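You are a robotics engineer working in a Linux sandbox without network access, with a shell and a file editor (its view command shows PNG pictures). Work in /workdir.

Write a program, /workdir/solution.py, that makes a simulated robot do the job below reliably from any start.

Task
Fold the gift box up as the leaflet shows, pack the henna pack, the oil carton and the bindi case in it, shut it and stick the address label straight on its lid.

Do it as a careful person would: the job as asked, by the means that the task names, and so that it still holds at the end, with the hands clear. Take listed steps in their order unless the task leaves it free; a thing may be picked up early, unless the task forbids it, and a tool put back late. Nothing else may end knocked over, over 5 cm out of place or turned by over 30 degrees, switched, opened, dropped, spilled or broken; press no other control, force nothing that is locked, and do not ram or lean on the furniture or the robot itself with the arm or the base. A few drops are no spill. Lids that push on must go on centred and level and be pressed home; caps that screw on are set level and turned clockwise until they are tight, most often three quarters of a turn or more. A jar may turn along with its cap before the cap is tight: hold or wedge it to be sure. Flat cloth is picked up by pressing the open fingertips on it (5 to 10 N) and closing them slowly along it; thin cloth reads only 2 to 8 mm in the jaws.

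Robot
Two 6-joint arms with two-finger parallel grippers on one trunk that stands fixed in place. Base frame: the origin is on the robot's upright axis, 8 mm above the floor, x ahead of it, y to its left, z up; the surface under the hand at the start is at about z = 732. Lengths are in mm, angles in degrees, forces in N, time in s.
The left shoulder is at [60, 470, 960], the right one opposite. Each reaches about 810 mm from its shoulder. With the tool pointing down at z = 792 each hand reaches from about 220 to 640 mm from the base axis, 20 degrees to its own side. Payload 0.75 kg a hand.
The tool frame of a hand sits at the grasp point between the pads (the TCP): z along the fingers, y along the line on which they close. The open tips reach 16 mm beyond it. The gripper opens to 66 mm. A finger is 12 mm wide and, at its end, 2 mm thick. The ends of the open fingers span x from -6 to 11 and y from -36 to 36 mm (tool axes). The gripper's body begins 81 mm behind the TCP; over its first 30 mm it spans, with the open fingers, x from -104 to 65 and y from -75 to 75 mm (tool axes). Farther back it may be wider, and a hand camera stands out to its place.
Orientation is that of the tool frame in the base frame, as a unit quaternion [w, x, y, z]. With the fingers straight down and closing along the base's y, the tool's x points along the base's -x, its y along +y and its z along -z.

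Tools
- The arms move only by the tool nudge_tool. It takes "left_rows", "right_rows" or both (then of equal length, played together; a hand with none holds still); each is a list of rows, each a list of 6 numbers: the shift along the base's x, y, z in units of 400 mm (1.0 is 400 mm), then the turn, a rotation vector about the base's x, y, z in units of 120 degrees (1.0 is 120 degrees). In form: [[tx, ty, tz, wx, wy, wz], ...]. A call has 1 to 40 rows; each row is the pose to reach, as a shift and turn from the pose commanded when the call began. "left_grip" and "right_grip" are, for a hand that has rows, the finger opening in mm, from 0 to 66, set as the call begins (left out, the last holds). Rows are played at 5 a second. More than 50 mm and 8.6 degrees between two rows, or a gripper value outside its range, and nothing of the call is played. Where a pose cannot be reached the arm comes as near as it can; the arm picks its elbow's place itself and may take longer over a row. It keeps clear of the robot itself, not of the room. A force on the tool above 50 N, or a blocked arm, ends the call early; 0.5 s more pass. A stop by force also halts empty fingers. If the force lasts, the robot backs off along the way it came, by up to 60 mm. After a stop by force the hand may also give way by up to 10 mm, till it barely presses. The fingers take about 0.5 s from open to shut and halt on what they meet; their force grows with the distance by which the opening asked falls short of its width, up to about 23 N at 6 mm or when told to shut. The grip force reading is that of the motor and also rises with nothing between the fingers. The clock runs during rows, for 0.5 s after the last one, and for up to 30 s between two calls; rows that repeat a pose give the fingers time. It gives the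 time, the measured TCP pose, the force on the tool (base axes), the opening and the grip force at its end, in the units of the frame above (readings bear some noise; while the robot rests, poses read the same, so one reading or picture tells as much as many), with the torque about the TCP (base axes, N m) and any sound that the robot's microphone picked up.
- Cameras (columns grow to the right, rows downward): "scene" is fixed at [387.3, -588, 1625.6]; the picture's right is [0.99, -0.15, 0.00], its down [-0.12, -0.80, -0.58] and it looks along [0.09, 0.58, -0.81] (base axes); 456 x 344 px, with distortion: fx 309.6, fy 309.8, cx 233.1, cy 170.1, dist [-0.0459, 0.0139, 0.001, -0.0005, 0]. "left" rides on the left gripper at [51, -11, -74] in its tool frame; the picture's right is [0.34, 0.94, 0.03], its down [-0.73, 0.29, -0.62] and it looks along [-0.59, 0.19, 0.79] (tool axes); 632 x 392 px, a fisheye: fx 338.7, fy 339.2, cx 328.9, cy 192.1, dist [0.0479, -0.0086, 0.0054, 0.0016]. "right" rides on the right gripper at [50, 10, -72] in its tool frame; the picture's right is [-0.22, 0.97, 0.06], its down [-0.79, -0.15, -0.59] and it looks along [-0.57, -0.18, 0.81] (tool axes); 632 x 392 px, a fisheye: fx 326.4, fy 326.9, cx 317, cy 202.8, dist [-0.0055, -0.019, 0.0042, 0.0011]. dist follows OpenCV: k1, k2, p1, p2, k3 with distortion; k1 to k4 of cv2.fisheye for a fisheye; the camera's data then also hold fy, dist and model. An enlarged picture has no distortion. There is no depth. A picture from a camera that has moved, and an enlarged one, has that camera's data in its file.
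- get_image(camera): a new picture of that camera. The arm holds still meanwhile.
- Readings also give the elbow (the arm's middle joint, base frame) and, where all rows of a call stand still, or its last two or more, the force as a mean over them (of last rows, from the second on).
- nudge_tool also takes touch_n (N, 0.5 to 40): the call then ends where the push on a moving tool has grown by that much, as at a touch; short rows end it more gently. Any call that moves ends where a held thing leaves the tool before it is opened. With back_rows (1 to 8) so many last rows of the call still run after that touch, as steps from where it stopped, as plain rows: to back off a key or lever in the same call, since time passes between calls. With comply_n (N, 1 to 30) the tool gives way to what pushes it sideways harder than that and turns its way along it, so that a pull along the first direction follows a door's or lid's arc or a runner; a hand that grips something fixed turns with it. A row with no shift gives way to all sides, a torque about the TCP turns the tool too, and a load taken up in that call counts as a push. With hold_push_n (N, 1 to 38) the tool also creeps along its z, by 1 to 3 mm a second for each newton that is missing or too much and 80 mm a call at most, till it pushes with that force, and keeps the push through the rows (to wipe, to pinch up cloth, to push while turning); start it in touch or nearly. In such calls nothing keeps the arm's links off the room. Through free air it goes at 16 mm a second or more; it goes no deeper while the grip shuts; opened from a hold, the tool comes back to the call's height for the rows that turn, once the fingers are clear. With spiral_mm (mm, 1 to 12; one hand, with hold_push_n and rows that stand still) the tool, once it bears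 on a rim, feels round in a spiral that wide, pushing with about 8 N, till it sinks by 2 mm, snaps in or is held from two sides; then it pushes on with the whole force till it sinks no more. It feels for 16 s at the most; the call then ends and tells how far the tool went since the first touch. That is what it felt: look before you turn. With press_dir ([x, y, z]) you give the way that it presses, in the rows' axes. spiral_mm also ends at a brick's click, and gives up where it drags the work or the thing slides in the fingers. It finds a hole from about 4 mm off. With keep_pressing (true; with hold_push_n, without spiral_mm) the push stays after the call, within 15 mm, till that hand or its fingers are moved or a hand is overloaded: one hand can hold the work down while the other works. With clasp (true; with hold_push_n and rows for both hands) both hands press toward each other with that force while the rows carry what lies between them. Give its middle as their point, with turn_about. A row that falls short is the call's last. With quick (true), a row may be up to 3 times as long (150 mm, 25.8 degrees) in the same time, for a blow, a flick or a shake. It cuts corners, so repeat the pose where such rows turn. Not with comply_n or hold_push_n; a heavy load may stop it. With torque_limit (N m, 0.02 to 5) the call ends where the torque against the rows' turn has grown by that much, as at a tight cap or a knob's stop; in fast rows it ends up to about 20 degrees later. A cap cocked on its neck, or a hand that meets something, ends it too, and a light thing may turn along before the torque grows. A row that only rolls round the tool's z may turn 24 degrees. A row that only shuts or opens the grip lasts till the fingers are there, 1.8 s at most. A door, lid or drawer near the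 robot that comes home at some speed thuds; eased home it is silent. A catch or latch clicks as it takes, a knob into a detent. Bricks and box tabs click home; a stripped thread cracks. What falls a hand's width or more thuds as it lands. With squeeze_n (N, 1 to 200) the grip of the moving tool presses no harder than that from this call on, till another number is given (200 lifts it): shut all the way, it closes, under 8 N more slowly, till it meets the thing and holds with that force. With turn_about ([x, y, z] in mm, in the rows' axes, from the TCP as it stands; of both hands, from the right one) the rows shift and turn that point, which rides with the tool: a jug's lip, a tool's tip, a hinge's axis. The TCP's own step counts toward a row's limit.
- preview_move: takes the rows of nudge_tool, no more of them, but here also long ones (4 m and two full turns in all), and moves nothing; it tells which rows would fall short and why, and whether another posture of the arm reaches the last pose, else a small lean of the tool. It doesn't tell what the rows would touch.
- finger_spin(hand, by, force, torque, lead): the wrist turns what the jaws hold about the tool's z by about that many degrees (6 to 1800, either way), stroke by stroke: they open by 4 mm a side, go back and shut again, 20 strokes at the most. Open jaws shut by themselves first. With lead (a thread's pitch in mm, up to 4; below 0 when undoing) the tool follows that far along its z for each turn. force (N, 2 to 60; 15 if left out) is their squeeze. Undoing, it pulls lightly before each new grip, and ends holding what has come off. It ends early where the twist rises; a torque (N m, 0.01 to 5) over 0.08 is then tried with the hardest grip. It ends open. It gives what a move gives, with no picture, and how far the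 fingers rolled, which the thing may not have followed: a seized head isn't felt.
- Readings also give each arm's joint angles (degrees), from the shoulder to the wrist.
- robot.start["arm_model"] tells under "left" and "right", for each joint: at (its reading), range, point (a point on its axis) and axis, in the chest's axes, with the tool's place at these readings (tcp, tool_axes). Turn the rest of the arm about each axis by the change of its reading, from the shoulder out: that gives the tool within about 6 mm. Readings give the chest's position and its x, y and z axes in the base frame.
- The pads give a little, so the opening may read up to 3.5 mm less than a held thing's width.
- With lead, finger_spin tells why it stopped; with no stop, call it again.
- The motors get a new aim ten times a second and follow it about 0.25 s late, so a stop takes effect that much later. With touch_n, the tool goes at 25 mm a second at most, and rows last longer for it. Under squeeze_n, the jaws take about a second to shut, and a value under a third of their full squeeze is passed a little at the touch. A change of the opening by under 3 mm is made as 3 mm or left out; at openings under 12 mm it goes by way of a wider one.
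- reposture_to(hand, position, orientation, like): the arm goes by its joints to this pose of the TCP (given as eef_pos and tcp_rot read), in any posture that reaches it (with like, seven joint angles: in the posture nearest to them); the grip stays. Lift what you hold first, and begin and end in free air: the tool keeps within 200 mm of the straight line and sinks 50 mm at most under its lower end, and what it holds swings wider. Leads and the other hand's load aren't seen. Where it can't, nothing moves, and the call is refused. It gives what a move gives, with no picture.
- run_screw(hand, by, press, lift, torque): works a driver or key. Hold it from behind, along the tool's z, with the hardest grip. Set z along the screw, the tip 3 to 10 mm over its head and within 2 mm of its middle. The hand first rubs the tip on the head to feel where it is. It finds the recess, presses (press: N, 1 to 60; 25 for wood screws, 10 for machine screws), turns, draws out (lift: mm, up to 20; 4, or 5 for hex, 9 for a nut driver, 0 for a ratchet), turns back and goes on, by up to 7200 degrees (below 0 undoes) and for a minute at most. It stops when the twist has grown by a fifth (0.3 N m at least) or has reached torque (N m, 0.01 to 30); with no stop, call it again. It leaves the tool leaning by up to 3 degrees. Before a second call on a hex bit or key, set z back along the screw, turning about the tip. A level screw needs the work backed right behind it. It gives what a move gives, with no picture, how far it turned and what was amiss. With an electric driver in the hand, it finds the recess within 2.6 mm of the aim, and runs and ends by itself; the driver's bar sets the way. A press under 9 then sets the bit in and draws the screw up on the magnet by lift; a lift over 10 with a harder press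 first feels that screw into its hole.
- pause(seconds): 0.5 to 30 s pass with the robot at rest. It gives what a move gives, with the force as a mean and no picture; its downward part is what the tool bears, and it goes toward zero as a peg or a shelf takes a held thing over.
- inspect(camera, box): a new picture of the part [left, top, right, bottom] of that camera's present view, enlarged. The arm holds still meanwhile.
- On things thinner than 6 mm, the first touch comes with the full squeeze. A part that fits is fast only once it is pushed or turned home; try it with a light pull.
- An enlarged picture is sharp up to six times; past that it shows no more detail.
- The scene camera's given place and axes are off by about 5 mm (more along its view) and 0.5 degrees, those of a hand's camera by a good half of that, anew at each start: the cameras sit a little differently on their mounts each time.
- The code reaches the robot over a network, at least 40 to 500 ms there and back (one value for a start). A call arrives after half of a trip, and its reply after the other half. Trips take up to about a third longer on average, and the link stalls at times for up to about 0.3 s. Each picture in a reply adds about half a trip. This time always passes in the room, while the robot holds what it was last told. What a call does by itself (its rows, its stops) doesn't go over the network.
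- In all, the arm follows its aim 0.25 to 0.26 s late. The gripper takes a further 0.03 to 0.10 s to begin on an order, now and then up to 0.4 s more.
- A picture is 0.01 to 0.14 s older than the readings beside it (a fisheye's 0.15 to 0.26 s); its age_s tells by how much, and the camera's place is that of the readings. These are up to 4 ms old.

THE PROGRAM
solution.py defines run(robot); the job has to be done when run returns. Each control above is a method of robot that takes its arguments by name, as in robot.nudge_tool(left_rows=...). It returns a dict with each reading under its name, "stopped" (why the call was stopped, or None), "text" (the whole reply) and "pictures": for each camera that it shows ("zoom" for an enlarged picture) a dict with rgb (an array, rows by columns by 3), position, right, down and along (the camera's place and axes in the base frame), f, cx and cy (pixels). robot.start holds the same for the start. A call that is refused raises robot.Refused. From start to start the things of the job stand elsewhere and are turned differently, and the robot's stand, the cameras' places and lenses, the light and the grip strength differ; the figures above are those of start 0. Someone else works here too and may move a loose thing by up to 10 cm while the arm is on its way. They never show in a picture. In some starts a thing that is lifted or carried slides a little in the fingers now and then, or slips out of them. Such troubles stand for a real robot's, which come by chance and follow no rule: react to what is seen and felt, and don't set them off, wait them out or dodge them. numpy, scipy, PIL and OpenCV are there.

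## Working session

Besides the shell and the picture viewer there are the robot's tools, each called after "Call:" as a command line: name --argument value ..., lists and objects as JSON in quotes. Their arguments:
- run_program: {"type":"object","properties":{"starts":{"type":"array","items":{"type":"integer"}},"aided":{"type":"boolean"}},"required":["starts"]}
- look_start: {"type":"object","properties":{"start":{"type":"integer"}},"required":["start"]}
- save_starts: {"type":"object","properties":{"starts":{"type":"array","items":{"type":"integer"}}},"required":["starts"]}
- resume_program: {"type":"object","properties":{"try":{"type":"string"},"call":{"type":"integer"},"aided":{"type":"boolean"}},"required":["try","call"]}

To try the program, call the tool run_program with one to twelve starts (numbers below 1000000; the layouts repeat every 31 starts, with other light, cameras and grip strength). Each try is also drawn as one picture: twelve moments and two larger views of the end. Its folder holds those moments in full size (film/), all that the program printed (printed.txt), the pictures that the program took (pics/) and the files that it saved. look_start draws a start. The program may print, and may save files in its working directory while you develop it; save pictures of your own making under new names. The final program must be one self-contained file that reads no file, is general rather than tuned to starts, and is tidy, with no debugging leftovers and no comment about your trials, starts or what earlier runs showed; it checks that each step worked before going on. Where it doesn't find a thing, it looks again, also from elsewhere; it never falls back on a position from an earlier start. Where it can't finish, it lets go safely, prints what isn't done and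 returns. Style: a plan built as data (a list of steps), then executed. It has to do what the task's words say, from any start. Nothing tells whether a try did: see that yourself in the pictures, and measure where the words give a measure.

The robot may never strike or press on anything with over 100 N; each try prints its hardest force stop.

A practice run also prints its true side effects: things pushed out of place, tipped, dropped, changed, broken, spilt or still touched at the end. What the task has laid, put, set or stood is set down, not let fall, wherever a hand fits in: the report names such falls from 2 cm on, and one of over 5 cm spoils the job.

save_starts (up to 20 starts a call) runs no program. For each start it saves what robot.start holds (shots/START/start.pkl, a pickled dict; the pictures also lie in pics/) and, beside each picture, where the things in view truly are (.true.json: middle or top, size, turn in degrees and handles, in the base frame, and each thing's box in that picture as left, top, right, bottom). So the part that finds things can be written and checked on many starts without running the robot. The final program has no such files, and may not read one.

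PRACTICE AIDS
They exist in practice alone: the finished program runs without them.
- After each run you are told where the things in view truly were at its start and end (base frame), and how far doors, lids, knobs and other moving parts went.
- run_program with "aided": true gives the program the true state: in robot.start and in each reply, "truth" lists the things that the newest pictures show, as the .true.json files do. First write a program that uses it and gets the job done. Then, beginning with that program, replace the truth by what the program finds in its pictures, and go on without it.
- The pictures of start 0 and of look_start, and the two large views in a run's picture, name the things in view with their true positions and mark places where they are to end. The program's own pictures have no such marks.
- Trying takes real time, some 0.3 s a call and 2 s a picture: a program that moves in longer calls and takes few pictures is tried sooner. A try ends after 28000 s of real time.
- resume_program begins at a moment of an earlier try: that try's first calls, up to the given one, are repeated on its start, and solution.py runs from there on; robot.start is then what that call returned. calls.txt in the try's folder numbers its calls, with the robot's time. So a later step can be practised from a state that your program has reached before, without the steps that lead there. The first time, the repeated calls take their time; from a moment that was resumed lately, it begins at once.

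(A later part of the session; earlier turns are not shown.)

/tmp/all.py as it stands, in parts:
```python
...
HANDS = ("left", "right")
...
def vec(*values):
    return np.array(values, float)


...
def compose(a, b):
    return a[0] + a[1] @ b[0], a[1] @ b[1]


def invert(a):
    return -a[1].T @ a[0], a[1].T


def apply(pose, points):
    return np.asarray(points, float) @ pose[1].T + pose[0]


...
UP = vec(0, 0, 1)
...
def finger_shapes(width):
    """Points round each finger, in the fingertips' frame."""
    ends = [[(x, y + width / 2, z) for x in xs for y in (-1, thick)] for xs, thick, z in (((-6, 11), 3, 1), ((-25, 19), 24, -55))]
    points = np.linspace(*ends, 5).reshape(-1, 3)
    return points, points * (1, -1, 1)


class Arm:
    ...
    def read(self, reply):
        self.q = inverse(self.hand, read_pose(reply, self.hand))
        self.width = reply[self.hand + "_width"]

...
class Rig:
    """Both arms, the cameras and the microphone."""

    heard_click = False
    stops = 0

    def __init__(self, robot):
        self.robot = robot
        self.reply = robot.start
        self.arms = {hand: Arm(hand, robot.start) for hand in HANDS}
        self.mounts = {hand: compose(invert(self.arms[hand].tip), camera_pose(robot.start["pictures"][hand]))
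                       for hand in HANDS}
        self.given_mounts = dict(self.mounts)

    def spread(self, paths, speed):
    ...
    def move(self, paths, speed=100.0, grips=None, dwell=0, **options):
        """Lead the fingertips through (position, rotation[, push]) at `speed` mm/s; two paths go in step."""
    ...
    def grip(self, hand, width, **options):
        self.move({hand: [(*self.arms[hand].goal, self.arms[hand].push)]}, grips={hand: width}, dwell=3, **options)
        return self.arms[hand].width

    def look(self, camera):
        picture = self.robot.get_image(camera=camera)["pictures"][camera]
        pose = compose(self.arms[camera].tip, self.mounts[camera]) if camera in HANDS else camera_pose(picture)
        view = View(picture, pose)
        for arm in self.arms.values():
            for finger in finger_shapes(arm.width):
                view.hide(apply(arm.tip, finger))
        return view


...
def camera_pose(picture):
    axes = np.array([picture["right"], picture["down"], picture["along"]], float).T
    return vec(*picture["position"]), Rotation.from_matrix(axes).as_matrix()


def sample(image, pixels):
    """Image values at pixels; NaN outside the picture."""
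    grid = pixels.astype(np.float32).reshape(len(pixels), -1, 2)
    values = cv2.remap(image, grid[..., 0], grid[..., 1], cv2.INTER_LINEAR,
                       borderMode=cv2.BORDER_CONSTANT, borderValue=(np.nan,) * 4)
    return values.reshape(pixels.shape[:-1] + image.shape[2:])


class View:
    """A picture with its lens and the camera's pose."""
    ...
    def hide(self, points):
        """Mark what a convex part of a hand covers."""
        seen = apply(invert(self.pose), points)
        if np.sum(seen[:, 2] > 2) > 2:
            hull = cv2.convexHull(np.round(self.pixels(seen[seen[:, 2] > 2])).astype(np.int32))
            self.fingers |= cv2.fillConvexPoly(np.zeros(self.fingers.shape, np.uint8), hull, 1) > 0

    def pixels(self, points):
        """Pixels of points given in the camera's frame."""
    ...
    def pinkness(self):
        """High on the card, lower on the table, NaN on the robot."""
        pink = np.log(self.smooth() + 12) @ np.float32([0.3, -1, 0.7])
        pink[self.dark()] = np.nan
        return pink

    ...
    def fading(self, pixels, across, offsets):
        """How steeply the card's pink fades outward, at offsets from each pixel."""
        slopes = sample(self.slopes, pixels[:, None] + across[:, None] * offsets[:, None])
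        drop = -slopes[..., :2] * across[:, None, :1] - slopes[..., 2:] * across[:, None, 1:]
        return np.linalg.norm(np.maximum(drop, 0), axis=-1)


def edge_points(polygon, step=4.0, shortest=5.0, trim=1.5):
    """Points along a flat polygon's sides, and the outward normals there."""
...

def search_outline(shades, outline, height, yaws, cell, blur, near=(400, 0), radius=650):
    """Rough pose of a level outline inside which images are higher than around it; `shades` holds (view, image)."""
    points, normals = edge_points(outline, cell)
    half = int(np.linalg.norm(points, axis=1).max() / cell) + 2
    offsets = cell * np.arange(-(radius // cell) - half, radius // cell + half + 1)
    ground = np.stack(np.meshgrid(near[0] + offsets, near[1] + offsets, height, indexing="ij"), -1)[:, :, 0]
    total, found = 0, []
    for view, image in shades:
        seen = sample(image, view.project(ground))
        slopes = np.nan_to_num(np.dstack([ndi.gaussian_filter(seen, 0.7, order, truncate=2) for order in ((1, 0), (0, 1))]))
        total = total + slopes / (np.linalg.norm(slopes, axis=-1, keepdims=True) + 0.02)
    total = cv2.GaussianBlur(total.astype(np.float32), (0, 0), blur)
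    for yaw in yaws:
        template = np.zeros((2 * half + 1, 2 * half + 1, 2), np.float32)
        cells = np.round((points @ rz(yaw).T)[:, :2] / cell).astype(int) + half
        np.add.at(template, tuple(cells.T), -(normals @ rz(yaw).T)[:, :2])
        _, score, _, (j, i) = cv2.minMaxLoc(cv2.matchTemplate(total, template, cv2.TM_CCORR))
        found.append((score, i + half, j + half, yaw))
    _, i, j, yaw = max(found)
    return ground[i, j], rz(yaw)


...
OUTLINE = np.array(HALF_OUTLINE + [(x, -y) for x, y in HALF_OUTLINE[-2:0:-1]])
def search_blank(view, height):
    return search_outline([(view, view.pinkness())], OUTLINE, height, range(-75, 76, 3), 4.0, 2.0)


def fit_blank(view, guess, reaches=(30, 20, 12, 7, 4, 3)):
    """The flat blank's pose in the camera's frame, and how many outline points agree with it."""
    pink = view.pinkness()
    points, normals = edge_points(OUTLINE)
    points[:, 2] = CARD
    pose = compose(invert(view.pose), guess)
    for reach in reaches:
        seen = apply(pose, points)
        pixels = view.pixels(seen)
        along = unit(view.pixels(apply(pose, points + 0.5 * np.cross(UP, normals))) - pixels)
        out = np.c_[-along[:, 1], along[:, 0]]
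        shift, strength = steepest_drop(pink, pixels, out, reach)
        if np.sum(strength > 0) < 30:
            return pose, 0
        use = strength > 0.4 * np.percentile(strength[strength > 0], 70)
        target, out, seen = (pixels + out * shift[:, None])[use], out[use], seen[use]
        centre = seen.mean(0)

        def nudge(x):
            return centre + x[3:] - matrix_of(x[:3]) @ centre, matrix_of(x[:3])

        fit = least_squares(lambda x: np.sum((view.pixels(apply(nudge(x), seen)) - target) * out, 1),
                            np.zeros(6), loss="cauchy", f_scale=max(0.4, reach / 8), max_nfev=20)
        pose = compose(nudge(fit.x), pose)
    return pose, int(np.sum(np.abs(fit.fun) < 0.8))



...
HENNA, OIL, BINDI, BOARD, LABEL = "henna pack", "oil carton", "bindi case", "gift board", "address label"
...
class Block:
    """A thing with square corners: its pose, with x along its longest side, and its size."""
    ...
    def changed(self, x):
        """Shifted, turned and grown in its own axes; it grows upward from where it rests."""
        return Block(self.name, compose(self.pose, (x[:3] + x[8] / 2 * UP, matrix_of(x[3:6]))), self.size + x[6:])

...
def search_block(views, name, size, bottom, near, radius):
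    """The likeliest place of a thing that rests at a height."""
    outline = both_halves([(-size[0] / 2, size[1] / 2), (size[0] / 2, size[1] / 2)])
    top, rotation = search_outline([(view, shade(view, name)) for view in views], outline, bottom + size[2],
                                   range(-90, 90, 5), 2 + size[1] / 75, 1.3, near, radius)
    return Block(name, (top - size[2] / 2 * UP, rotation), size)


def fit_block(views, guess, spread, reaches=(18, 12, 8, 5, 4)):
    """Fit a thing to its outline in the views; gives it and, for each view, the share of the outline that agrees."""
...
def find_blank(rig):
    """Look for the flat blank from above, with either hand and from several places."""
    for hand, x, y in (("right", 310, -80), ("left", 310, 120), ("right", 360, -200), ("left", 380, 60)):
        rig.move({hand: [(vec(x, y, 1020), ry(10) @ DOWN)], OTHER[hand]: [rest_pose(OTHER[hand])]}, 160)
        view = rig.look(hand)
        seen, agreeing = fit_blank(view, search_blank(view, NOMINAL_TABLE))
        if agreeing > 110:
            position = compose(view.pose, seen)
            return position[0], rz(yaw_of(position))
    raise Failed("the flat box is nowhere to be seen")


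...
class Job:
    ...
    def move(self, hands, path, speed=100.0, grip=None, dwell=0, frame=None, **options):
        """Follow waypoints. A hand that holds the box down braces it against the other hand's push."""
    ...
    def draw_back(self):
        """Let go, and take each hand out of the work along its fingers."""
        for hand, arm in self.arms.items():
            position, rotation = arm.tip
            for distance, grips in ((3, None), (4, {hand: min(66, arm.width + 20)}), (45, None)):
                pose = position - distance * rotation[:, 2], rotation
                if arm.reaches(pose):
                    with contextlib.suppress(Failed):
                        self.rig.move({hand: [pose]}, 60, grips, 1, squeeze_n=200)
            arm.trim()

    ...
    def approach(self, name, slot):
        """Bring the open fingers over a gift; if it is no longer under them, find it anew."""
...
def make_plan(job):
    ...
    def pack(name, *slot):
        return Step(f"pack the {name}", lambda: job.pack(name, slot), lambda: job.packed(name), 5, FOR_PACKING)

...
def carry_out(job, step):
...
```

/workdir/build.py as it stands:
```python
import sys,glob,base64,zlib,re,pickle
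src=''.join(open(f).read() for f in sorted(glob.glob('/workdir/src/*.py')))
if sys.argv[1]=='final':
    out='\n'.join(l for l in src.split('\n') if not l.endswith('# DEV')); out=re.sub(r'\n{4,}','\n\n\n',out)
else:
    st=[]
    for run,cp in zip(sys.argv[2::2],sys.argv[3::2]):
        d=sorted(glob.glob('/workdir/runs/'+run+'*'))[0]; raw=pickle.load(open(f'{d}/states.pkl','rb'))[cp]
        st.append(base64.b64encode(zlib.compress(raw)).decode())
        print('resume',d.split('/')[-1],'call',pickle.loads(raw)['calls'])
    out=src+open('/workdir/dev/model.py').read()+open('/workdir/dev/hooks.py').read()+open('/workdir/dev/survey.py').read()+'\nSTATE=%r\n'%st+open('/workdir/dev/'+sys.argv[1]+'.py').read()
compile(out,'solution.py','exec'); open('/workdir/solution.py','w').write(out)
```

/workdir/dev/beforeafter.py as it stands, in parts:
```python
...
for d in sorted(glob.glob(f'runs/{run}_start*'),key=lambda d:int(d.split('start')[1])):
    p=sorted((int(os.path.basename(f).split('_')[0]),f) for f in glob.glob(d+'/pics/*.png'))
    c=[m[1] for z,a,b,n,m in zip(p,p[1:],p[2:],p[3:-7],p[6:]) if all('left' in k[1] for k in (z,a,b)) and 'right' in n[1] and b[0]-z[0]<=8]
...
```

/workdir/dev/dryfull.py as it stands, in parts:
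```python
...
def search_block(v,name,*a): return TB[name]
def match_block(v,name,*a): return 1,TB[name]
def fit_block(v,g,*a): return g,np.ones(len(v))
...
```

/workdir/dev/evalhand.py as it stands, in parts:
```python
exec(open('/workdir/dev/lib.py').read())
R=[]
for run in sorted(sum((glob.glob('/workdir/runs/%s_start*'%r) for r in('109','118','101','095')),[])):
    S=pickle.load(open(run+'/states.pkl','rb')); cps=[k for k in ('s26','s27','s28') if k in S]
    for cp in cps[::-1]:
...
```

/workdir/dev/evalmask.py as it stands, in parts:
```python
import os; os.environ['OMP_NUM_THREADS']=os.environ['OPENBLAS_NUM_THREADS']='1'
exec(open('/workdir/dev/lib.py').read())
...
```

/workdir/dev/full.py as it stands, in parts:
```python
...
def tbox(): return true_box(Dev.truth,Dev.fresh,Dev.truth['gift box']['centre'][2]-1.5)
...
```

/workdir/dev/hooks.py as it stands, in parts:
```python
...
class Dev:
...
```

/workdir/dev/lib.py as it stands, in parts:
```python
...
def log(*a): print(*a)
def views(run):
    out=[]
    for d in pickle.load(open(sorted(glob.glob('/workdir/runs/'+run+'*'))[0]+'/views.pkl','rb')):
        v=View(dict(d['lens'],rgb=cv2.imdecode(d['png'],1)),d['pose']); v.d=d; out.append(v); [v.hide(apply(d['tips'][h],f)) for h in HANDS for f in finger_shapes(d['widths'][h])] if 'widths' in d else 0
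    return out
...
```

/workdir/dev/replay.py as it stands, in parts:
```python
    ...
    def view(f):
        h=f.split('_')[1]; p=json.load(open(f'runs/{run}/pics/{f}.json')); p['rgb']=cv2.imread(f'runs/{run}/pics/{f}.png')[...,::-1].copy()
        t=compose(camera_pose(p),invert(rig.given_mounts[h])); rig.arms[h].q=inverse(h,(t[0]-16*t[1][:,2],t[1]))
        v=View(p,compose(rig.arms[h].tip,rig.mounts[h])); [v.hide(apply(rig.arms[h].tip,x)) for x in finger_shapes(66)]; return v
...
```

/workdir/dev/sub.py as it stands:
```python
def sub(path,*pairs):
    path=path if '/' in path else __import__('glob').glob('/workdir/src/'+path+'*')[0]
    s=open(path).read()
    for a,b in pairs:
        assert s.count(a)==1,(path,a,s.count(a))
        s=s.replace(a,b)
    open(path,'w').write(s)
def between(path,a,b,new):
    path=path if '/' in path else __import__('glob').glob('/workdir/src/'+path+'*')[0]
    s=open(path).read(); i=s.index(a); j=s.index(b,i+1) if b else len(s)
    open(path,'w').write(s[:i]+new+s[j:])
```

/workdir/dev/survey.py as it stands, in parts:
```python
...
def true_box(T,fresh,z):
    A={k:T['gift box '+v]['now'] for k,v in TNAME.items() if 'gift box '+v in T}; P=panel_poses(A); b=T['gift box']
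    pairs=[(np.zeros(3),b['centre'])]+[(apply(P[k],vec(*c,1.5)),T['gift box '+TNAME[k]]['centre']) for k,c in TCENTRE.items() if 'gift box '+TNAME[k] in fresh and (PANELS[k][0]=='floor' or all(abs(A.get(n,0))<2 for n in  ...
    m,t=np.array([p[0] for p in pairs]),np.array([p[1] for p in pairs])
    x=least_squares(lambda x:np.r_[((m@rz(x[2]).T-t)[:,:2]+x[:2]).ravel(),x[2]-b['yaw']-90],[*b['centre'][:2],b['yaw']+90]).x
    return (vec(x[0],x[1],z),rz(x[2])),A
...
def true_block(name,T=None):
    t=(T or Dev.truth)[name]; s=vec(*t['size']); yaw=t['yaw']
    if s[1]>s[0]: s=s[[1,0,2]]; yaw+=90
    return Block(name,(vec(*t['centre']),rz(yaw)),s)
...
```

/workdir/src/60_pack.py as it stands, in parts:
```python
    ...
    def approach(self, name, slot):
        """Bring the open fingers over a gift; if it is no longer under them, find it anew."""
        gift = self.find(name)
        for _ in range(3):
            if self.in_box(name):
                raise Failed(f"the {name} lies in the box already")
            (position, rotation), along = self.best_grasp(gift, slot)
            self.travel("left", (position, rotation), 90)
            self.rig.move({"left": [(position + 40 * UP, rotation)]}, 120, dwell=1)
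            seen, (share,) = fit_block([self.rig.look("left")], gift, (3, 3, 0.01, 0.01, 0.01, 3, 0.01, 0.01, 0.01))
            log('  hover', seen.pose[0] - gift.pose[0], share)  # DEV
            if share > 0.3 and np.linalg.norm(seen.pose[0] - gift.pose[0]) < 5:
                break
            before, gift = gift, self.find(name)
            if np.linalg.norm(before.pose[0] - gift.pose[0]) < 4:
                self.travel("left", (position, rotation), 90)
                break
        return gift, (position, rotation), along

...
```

View /workdir/pics/m.png

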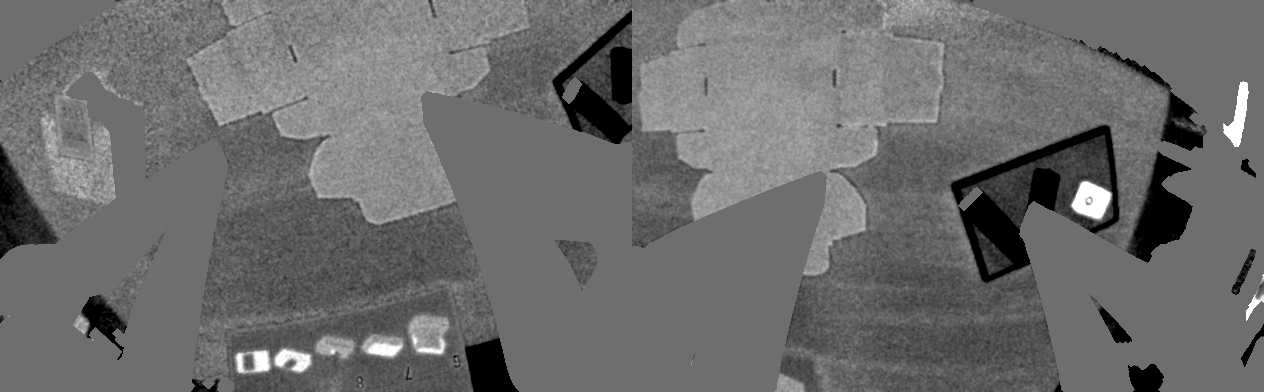

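```bash
cd /workdir && cat src/37_track.py; cat > /tmp/t.py <<'E'
import os; os.environ['OMP_NUM_THREADS']=os.environ['OPENBLAS_NUM_THREADS']='1'
exec(open('/workdir/dev/lib.py').read())
cv2.setNumThreads(1)
def one(d):
    out=[]
    F=[f for f in sorted(glob.glob(d+'/pics/*.png')) if int(os.path.basename(f)[:3])>0]
    for f in F[:1]:
        p=json.load(open(f[:-4]+'.json')); p['rgb']=cv2.imread(f)[...,::-1].copy(); v=View(p,camera_pose(p)); best=(0,None)
        for gain,r in((1,650),(4,650),(10,650),(6,320)):
            s,a=fit_blank(v,search_outline([(v,gain*v.pinkness())],OUTLINE,740,range(-75,76,3),4.0,2.0,(380,0),r)); out.append(a); best=max(best,(a,s),key=lambda e:e[0])
        P,N=edge_points(OUTLINE); k=v.pinkness(); out.append(1000*np.nanmedian(sample(k,v.pixels(apply(best[1],P-5*N)))-sample(k,v.pixels(apply(best[1],P+5*N)))))
    return d[5:],out
from multiprocessing import Pool
D={}
for d in sorted(glob.glob('runs/[01][0-9][0-9]_start*')):
    if int(d[5:8]) in (95,98,100,109,112,115,116,123,127,135,138): D[d.split('start')[1]]=d
R=Pool(2).map(one,list(D.values())); A=np.array([r[1] for r in R]); print(len(A),(A[:,:4]>110).sum(0)); print(np.sort(A[:,4]).round()[:16],np.median(A[:,4]))
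for n,o in R:
    if min(o[:4])<=110 or o[4]<65: print(n,np.round(o))
E
timeout 560 python3 /tmp/t.py
```

```text
def within(polygon, points):
    """Which points lie inside a flat polygon."""
    a = np.asarray(polygon, float)
    b, x, y = np.roll(a, -1, 0), points[:, :1], points[:, 1:2]
    crossings = ((a[:, 1] > y) != (b[:, 1] > y)) & (x < a[:, 0] + (y - a[:, 1]) * (b[:, 0] - a[:, 0]) / (b[:, 1] - a[:, 1] + 1e-9))
    return crossings.sum(1) % 2 == 1


class Edges:
    """Those points on the panels' rims at which a view should show pink card ending."""

    RIMS = [edge_points(outline, 5, 4) for *_, outline in PANELS.values()]
    PANEL = np.concatenate([np.full(len(points), i) for i, (points, _) in enumerate(RIMS)])
    POINTS, OUTWARD = (np.vstack(column) for column in zip(*RIMS))
    CUT = ~within(OUTLINE, POINTS + OUTWARD) | ((np.abs(np.abs(POINTS[:, 0]) - 53.3) < 1.1) & (np.abs(POINTS[:, 1]) > 88))
    CLEAR = 0.022

    def __init__(self, view, box, angles):
        self.view = view
        poses = [compose(box, pose) for pose in panel_poses(angles).values()]
        eyes = np.array([apply(invert(pose), view.pose[0]) for pose in poses])
        sight = unit(eyes[self.PANEL] - self.POINTS)
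        self.points, self.use = self.POINTS + CARD * UP * (sight[:, 2:] > 0), slice(None)
        points, outward, _ = self.placed(box, angles)
        hidden, backed = np.abs(sight[:, 2]) < 0.15, np.zeros(len(points), bool)
        for i, (pose, eye, (*_, outline)) in enumerate(zip(poses, eyes, PANELS.values())):
            for reach in (-1.5, 3.5):
                ray = apply(invert(pose), points + reach * outward) - eye
                share = (CARD * (eye[2] > 0) - eye[2]) / (ray[:, 2] + 1e-9)
                hit = within(outline, eye + share[:, None] * ray) & (share > 0) & (self.PANEL != i)
                hidden |= hit & ((1 - share) * np.linalg.norm(ray, axis=1) > 1)
                backed |= hit & (reach > 0)
        cut_face = self.CUT & (np.sum(sight * self.OUTWARD, 1) > 0.3)
        self.use = np.flatnonzero(~hidden & (cut_face | ~backed) & (apply(invert(view.pose), points)[:, 2] > 20))

    def placed(self, box, angles):
        positions, rotations = (np.array(column)[self.PANEL[self.use]] for column in zip(*panel_poses(angles).values()))
        points, outward, tangents = (np.einsum("nij,nj->ni", box[1] @ rotations, v[self.use])
                                     for v in (self.points, self.OUTWARD, np.cross(UP, self.OUTWARD)))
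        return points + apply(box, positions), outward, tangents

    def evidence(self, box, angles):
        """For each point: up to 1 where its edge shows, down to -1 where it is missing, 0 where the robot hides it."""
        if not len(self.use):
            return np.zeros(0)
        fading = self.view.fading(*self.view.rims(*self.placed(box, angles)), np.arange(-2.0, 3)).max(1)
        return np.nan_to_num(np.clip((fading / self.CLEAR - 1) / 0.6, -1, 1))


def agreement(views, box, angles):
    return np.concatenate([Edges(view, box, angles).evidence(box, angles) for view in views])


def search_box(views, box, angles):
    """Rough place of a box that has been pushed aside."""
    shifts = np.array(list(itertools.product(range(-120, 121, 6), range(-120, 121, 6), (0,))))
    images, found = [view.pinkness() for view in views], []
    for turn in range(-30, 31, 5):
        turned, scores = (box[0], rz(turn) @ box[1]), np.zeros(len(shifts))
        for view, image in zip(views, images):
            points, outward, _ = Edges(view, turned, angles).placed(turned, angles)
            inner, outer = (sample(image, view.project((points + d * outward)[::2] + shifts[:, None])) for d in (-5, 5))
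            scores += np.nan_to_num(np.clip(inner - outer, -0.1, 0.1)).sum(1)
        found.append((scores.max(), scores.argmax(), turn))
    _, best, turn = max(found)
    return box[0] + shifts[best], rz(turn) @ box[1]


def refine_box(views, box, angles, free, reaches=(12, 8, 5, 3, 3)):
    """Fit the box's place and the angles of the free panels to the nearest edges."""
    def state(x):
        changed = {name: angles.get(name, 0) + change for name, change in zip(free, np.clip(x[3:], -10, 10))}
        return (box[0] + vec(*x[:2], 0), rz(x[2]) @ box[1]), dict(angles, **changed)

    x = np.zeros(3 + len(free))
    for reach in reaches:
        matches, offsets = [], np.arange(-reach - 1, reach + 1.01, 0.5)
        for view in views:
            edges = Edges(view, *state(x))
            if len(edges.use):
                pixels, across = view.rims(*edges.placed(*state(x)))
                shift, strength = strongest(np.sqrt(np.nan_to_num(view.fading(pixels, across, offsets))), offsets, reach)
                found = strength ** 2 > Edges.CLEAR
                edges.use = edges.use[found]
                matches.append((edges, (pixels + across * shift[:, None])[found], across[found]))

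        def misfit(x):
            rows = [np.sum((edges.view.project(edges.placed(*state(x))[0]) - target) * across, 1) for edges, target, across in matches]
            return np.concatenate(rows + [x / 8])

        x = least_squares(misfit, x, loss="cauchy", f_scale=max(0.8, reach / 5), max_nfev=6).x
    return state(x)


def track_box(views, box, angles, ranges):
    """The box's place and its panels' angles, of which those named may lie anywhere in their ranges."""
    for _ in range(2):
        box, angles = refine_box(views, box, angles, [], (12, 7, 4))
        for name, (low, high) in ranges.items():
            best = max(sweep(low, high, 5),
                       key=lambda a: agreement(views, box, dict(angles, **{name: a})).sum() - 0.6 * abs(a - angles.get(name, 0)) ** 0.5)
            angles = dict(angles, **{name: best})
    refined = refine_box(views, box, angles, list(ranges), (5, 3, 3))
    return refined if agreement(views, *refined).sum() > agreement(views, box, angles).sum() - 20 else (box, angles)
125 [123 123 123 123]
[  5.  60.  62.  77.  80.  83. 100. 106. 108. 118. 123. 125. 128. 131. 135. 139.] 241.93603515625
095_start39 [207. 207. 207. 207.  62.]
112_start91 [108. 108. 108. 108. 168.]
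138_start161 [50. 46. 46. 71.  5.]
138_start165 [204. 204. 204. 204.  60.]
```

```bash
cd /workdir; sed -n '/^class View/,/def smooth/p' src/30_vision.py | head -16; cat > /tmp/t2.py <<'E'
import os; os.environ['OMP_NUM_THREADS']=os.environ['OPENBLAS_NUM_THREADS']='1'
exec(open('/workdir/dev/lib.py').read())
for run,k in(('138_start161',4),('138_start165',1),('138_start159',8)):
  for v in views(run)[:k]:
    tb,_=true_box(v.d['truth'],v.d['fresh'],734.5); o=[]; p=v.pinkness()
    for gain,pc,r in((1,0,650),(6,0,320),(1,20,650),(3,20,650),(3,20,320),(3,35,320),(1,35,650)):
        g=search_outline([(v,gain*np.maximum(p,np.nanpercentile(p,pc)))],OUTLINE,740,range(-75,76,3),4.0,2.0,(380,0),r); s,a=fit_blank(v,g); o.append('%3d/%3d'%(np.linalg.norm(g[0]-tb[0]),a))
    print(run,v.d['cam'][0],*o)
E
python3 /tmp/t2.py; grep -h calibration runs/138_start159/log.txt | cut -c1-60
```

```text
class View:
    """A picture with its lens and the camera's pose."""

    def __init__(self, picture, pose):
        self.lens = {key: value for key, value in picture.items() if key != "rgb"}
        self.rgb = np.asarray(picture["rgb"], np.uint8)
        self.pose = pose
        self.fingers = np.zeros(self.rgb.shape[:2], bool)

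    def hide(self, points):
        """Mark what a convex part of a hand covers."""
        seen = apply(invert(self.pose), points)
        if np.sum(seen[:, 2] > 2) > 2:
            hull = cv2.convexHull(np.round(self.pixels(seen[seen[:, 2] > 2])).astype(np.int32))
            self.fingers |= cv2.fillConvexPoly(np.zeros(self.fingers.shape, np.uint8), hull, 1) > 0

138_start161 r 611/ 61 452/ 50 628/ 92 628/ 92  30/165  30/165 628/ 92
138_start161 l 359/ 40  11/189  11/189  11/189  11/189  11/189  11/189
138_start161 r 596/ 51 409/ 41 600/ 57 596/ 51 409/ 41 416/ 36 600/ 57
138_start161 l 527/ 44   8/177   8/177   8/177   8/177   8/177   8/177
138_start165 r  16/204  16/204  16/204  16/204  16/204  16/204  16/204
138_start159 r  38/246  38/246  42/246  38/246  38/246  42/246  42/246
138_start159 l  21/220  21/220  21/220  21/220  21/220  17/220  21/220
138_start159 l 710/ 74  28/163 709/ 96 709/ 96  28/163  16/163 705/ 87
138_start159 l  17/160  17/160  17/160  17/160  17/160  17/160  17/160
138_start159 l  20/164  20/164  20/164  20/164  20/164  20/164  20/164
138_start159 l  23/ 88  23/ 75  21/ 87  21/ 87  21/ 87  21/ 87  21/ 87
138_start159 l  25/ 70  25/ 70  23/ 53  23/ 53  23/ 53  23/ 53  20/ 73
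138_start159 l  29/221  29/221  29/221  29/221  29/221  29/221  29/221
calibration [10, 8] [   0.4    0.3    0.5    0.4    0.3    0
```

```bash
cd /workdir && python3 - <<'E'
exec(open('/workdir/dev/sub.py').read())
sub('30',('''    """A picture with its lens and the camera's pose."""

    def __init__(self, picture, pose):''','''    """A picture with its lens, the camera's pose, and a gain that makes up for a table of nearly the card's colour."""

    def __init__(self, picture, pose, gain=1.0):'''),
("        self.pose = pose\n","        self.pose, self.gain = pose, gain\n"),
("        return np.linalg.norm(np.maximum(drop, 0), axis=-1)","        return self.gain * np.linalg.norm(np.maximum(drop, 0), axis=-1)"),
('''    return search_outline([(view, view.pinkness())], OUTLINE, height, range(-75, 76, 3), 4.0, 2.0)
''','''    pink = view.pinkness()
    above_table = 3 * np.maximum(pink, np.nanpercentile(pink, 20))
    return search_outline([(view, above_table)], OUTLINE, height, range(-75, 76, 3), 4.0, 2.0, (380, 0), 320)


def blank_contrast(view, seen):
    """How much pinker the flat blank is than the table beside it."""
    points, normals = edge_points(OUTLINE)
    inner, outer = (sample(view.pinkness(), view.pixels(apply(seen, points + reach * normals))) for reach in (-5, 5))
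    return np.nanmedian(inner - outer)
'''),
("blur, near=(400, 0), radius=650):","blur, near, radius):"))
sub('40',("            position = compose(view.pose, seen)\n","            rig.gain = 0.07 / np.clip(blank_contrast(view, seen), 0.025, 0.07)\n            position = compose(view.pose, seen)\n"))
sub('20',("    stops = 0\n","    stops = 0\n    gain = 1.0\n"),("view = View(picture, pose)","view = View(picture, pose, self.gain)"))
sub('50',("self.rig.move({hand: [pose]}, 60, grips, 1, squeeze_n=200)",'self.rig.move({hand: [pose]}, 60, grips, 1, **{"squeeze_n": 200} if grips else {})'))
E
grep -n "squeeze_n" src/*.py | cut -c1-170
cat > dev/evalhover.py <<'E'
import os; os.environ['OMP_NUM_THREADS']=os.environ['OPENBLAS_NUM_THREADS']='1'
exec(open('/workdir/dev/lib.py').read())
cv2.setNumThreads(1); SP=(3,3,0.01,0.01,0.01,3,0.01,0.01,0.01)
def old(v,g):
    seen,(s,)=fit_block([v],g,SP); return s>0.3 and np.linalg.norm(seen.pose[0]-g.pose[0])<5
def new(v,g):
    fits=[fit_block([v],g.changed(np.r_[d,np.zeros(8)]),SP) for d in (0,-12,12,-24,24,-36,36)]
    seen,(s,)=max(fits,key=lambda f:f[1][0]); return s>0.3 and np.linalg.norm(seen.pose[0]-g.pose[0])<5
def new2(v,g):
    b=search_block([v],g.name,g.size,g.pose[0][2]-g.size[2]/2,g.pose[0],60)
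    return old(v,g) and np.linalg.norm(b.pose[0]-g.pose[0])<8
def one(run):
    S=pickle.load(open(run+'/states.pkl','rb')); V={d['call']:d for d in pickle.load(open(run+'/views.pkl','rb'))}; out=[]; name=None
    for l in open(run+'/log.txt'):
        if l.startswith('####'): name=l.strip().split('pack the ')[-1]
        elif l.startswith('#'): c=int(l.split()[0][1:])
        elif l.startswith('  hover'):
            g=Block(*pickle.loads(S[str(c)])['job']['things'][name]); d=V[c+1]
            v=View(dict(d['lens'],rgb=cv2.imdecode(d['png'],1)),d['pose']); [v.hide(apply(d['tips'][h],f)) for h in HANDS for f in finger_shapes(d['widths'][h])]
            off=np.linalg.norm((vec(*d['truth'][name]['centre'])-g.pose[0])[:2]); rs=np.random.RandomState(c)
            h=g.changed(np.r_[rs.uniform(12,45)*rs.choice([-1,1]),rs.uniform(-2,2),np.zeros(7)])
            out.append((name,off,[f(v,x) for x in(g,h) for f in(old,new,new2)]))
    return out
from multiprocessing import Pool
R=sum(Pool(2).map(one,sorted(sum((glob.glob('/workdir/runs/%s_start*'%r) for r in('109','118','138','095')),[])),1),[])
for n in(HENNA,OIL,BINDI):
    A=np.array([r[2] for r in R if r[0]==n and r[1]<12]); print(n,len(A),'pass unmoved',A[:,:3].sum(0),'pass shifted',A[:,3:].sum(0),'truly moved',[(round(r[1]),*map(int,r[2][:3])) for r in R if r[0]==n and r[1]>=12])
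E
timeout 560 python3 dev/evalhover.py
```

```text
src/50_job.py:147:                        self.rig.move({hand: [pose]}, 60, grips, 1, **{"squeeze_n": 200} if grips else {})
src/60_pack.py:81:        self.rig.move({"left": [(position, rotation)]}, grips={"left": 0}, dwell=6, squeeze_n=GENTLE_GRIP)
src/60_pack.py:107:        self.rig.grip("left", np.hypot(width, gift.size[2]) + 2.5, squeeze_n=200)
src/60_pack.py:150:        self.move("right", way_down[-1:], grip=0, dwell=6, squeeze_n=GENTLE_GRIP)
src/60_pack.py:152:        self.rig.grip("right", 35, squeeze_n=200)
henna pack 38 pass unmoved [38 37 38] pass shifted [25  0  0] truly moved [(12, 1, 1, 1)]
oil carton 35 pass unmoved [35 35 35] pass shifted [20  0  0] truly moved [(14, 1, 1, 1), (78, 0, 0, 0), (13, 1, 1, 1), (72, 0, 0, 0), (52, 0, 0, 0), (30, 1, 0, 0), (14, 1, 1, 1)]
bindi case 35 pass unmoved [35 35 35] pass shifted [6 0 0] truly moved [(79, 0, 0, 0), (15, 1, 1, 1), (15, 1, 1, 1), (13, 1, 1, 1)]
```

```bash
cd /workdir && python3 - <<'E'
exec(open('/workdir/dev/sub.py').read())
sub('60',('''            seen, (share,) = fit_block([self.rig.look("left")], gift, (3, 3, 0.01, 0.01, 0.01, 3, 0.01, 0.01, 0.01))
            log('  hover', seen.pose[0] - gift.pose[0], share)  # DEV
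            if share > 0.3 and np.linalg.norm(seen.pose[0] - gift.pose[0]) < 5:
''','''            if still_there(self.rig.look("left"), gift):
'''))
sub('38',('''def match_block(''','''def still_there(view, block):
    """Whether a thing's outline fits where it was, and fits no better nearby."""
    place = block.pose[0]
    fitted, (share,) = fit_block([view], block, (3, 3, 0.01, 0.01, 0.01, 3, 0.01, 0.01, 0.01))
    likeliest = search_block([view], block.name, block.size, place[2] - block.size[2] / 2, place, 60)
    log('  hover', fitted.pose[0] - place, likeliest.pose[0] - place, share)  # DEV
    return share > 0.3 and np.linalg.norm(fitted.pose[0] - place) < 5 and np.linalg.norm(likeliest.pose[0] - place) < 8


def match_block('''))
E
cat dev/full.py > dev/gripx.py; cat >> dev/gripx.py <<'E'
def experiment(job):
    Dev.quiet=True; plan=make_plan(job); carry_out(job,plan[0]); job.G=compose(job.box,invert(tbox()[0])); log('GAIN',job.rig.gain); carry_out(job,plan[1])
    globals()['freeze']=lambda:b''
    rs=np.random.RandomState(int(job.box[0][0]*100)); n=0; rig=job.rig
    for name,slot in((BINDI,(-19,39,-180,-7,12)),(HENNA,(30,0,-90,28,0)),(OIL,(-9,-32,-90,11,6))):
        if n>=130: break
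        gift,(p,r),_=job.approach(name,slot); W=true_block(name).size[1]
        rig.move({"left":[(p+30*UP,r)]},100,{"left":min(66,W+22)},1); rig.move({"left":[(p,r)]},50,dwell=1)
        while n<130:
            sq=rs.choice([2,3.5]); w0=job.arms['left'].width; t=rig.reply['clock']; n+=1
            rig.move({"left":[(p,r)]},grips={"left":0},dwell=6,squeeze_n=float(sq)); o=rig.reply; c='crack' in o['text']
            g=min(66,W+(rs.uniform(16,27) if n<70 else rs.uniform(5,16))); rig.grip('left',g)
            log('GRIP',name[:3],n,sq,'%.1f %.1f %.1f %.2f'%(w0-W,W-o['left_width'],o['left_gripper_force'],o['clock']-t),int(c),'%.1f'%(rig.reply['left_width']-g))
            if c: break
        rig.move({"left":[(p+80*UP,r)]})
E
python3 build.py gripx
```

```text
(no output)
```

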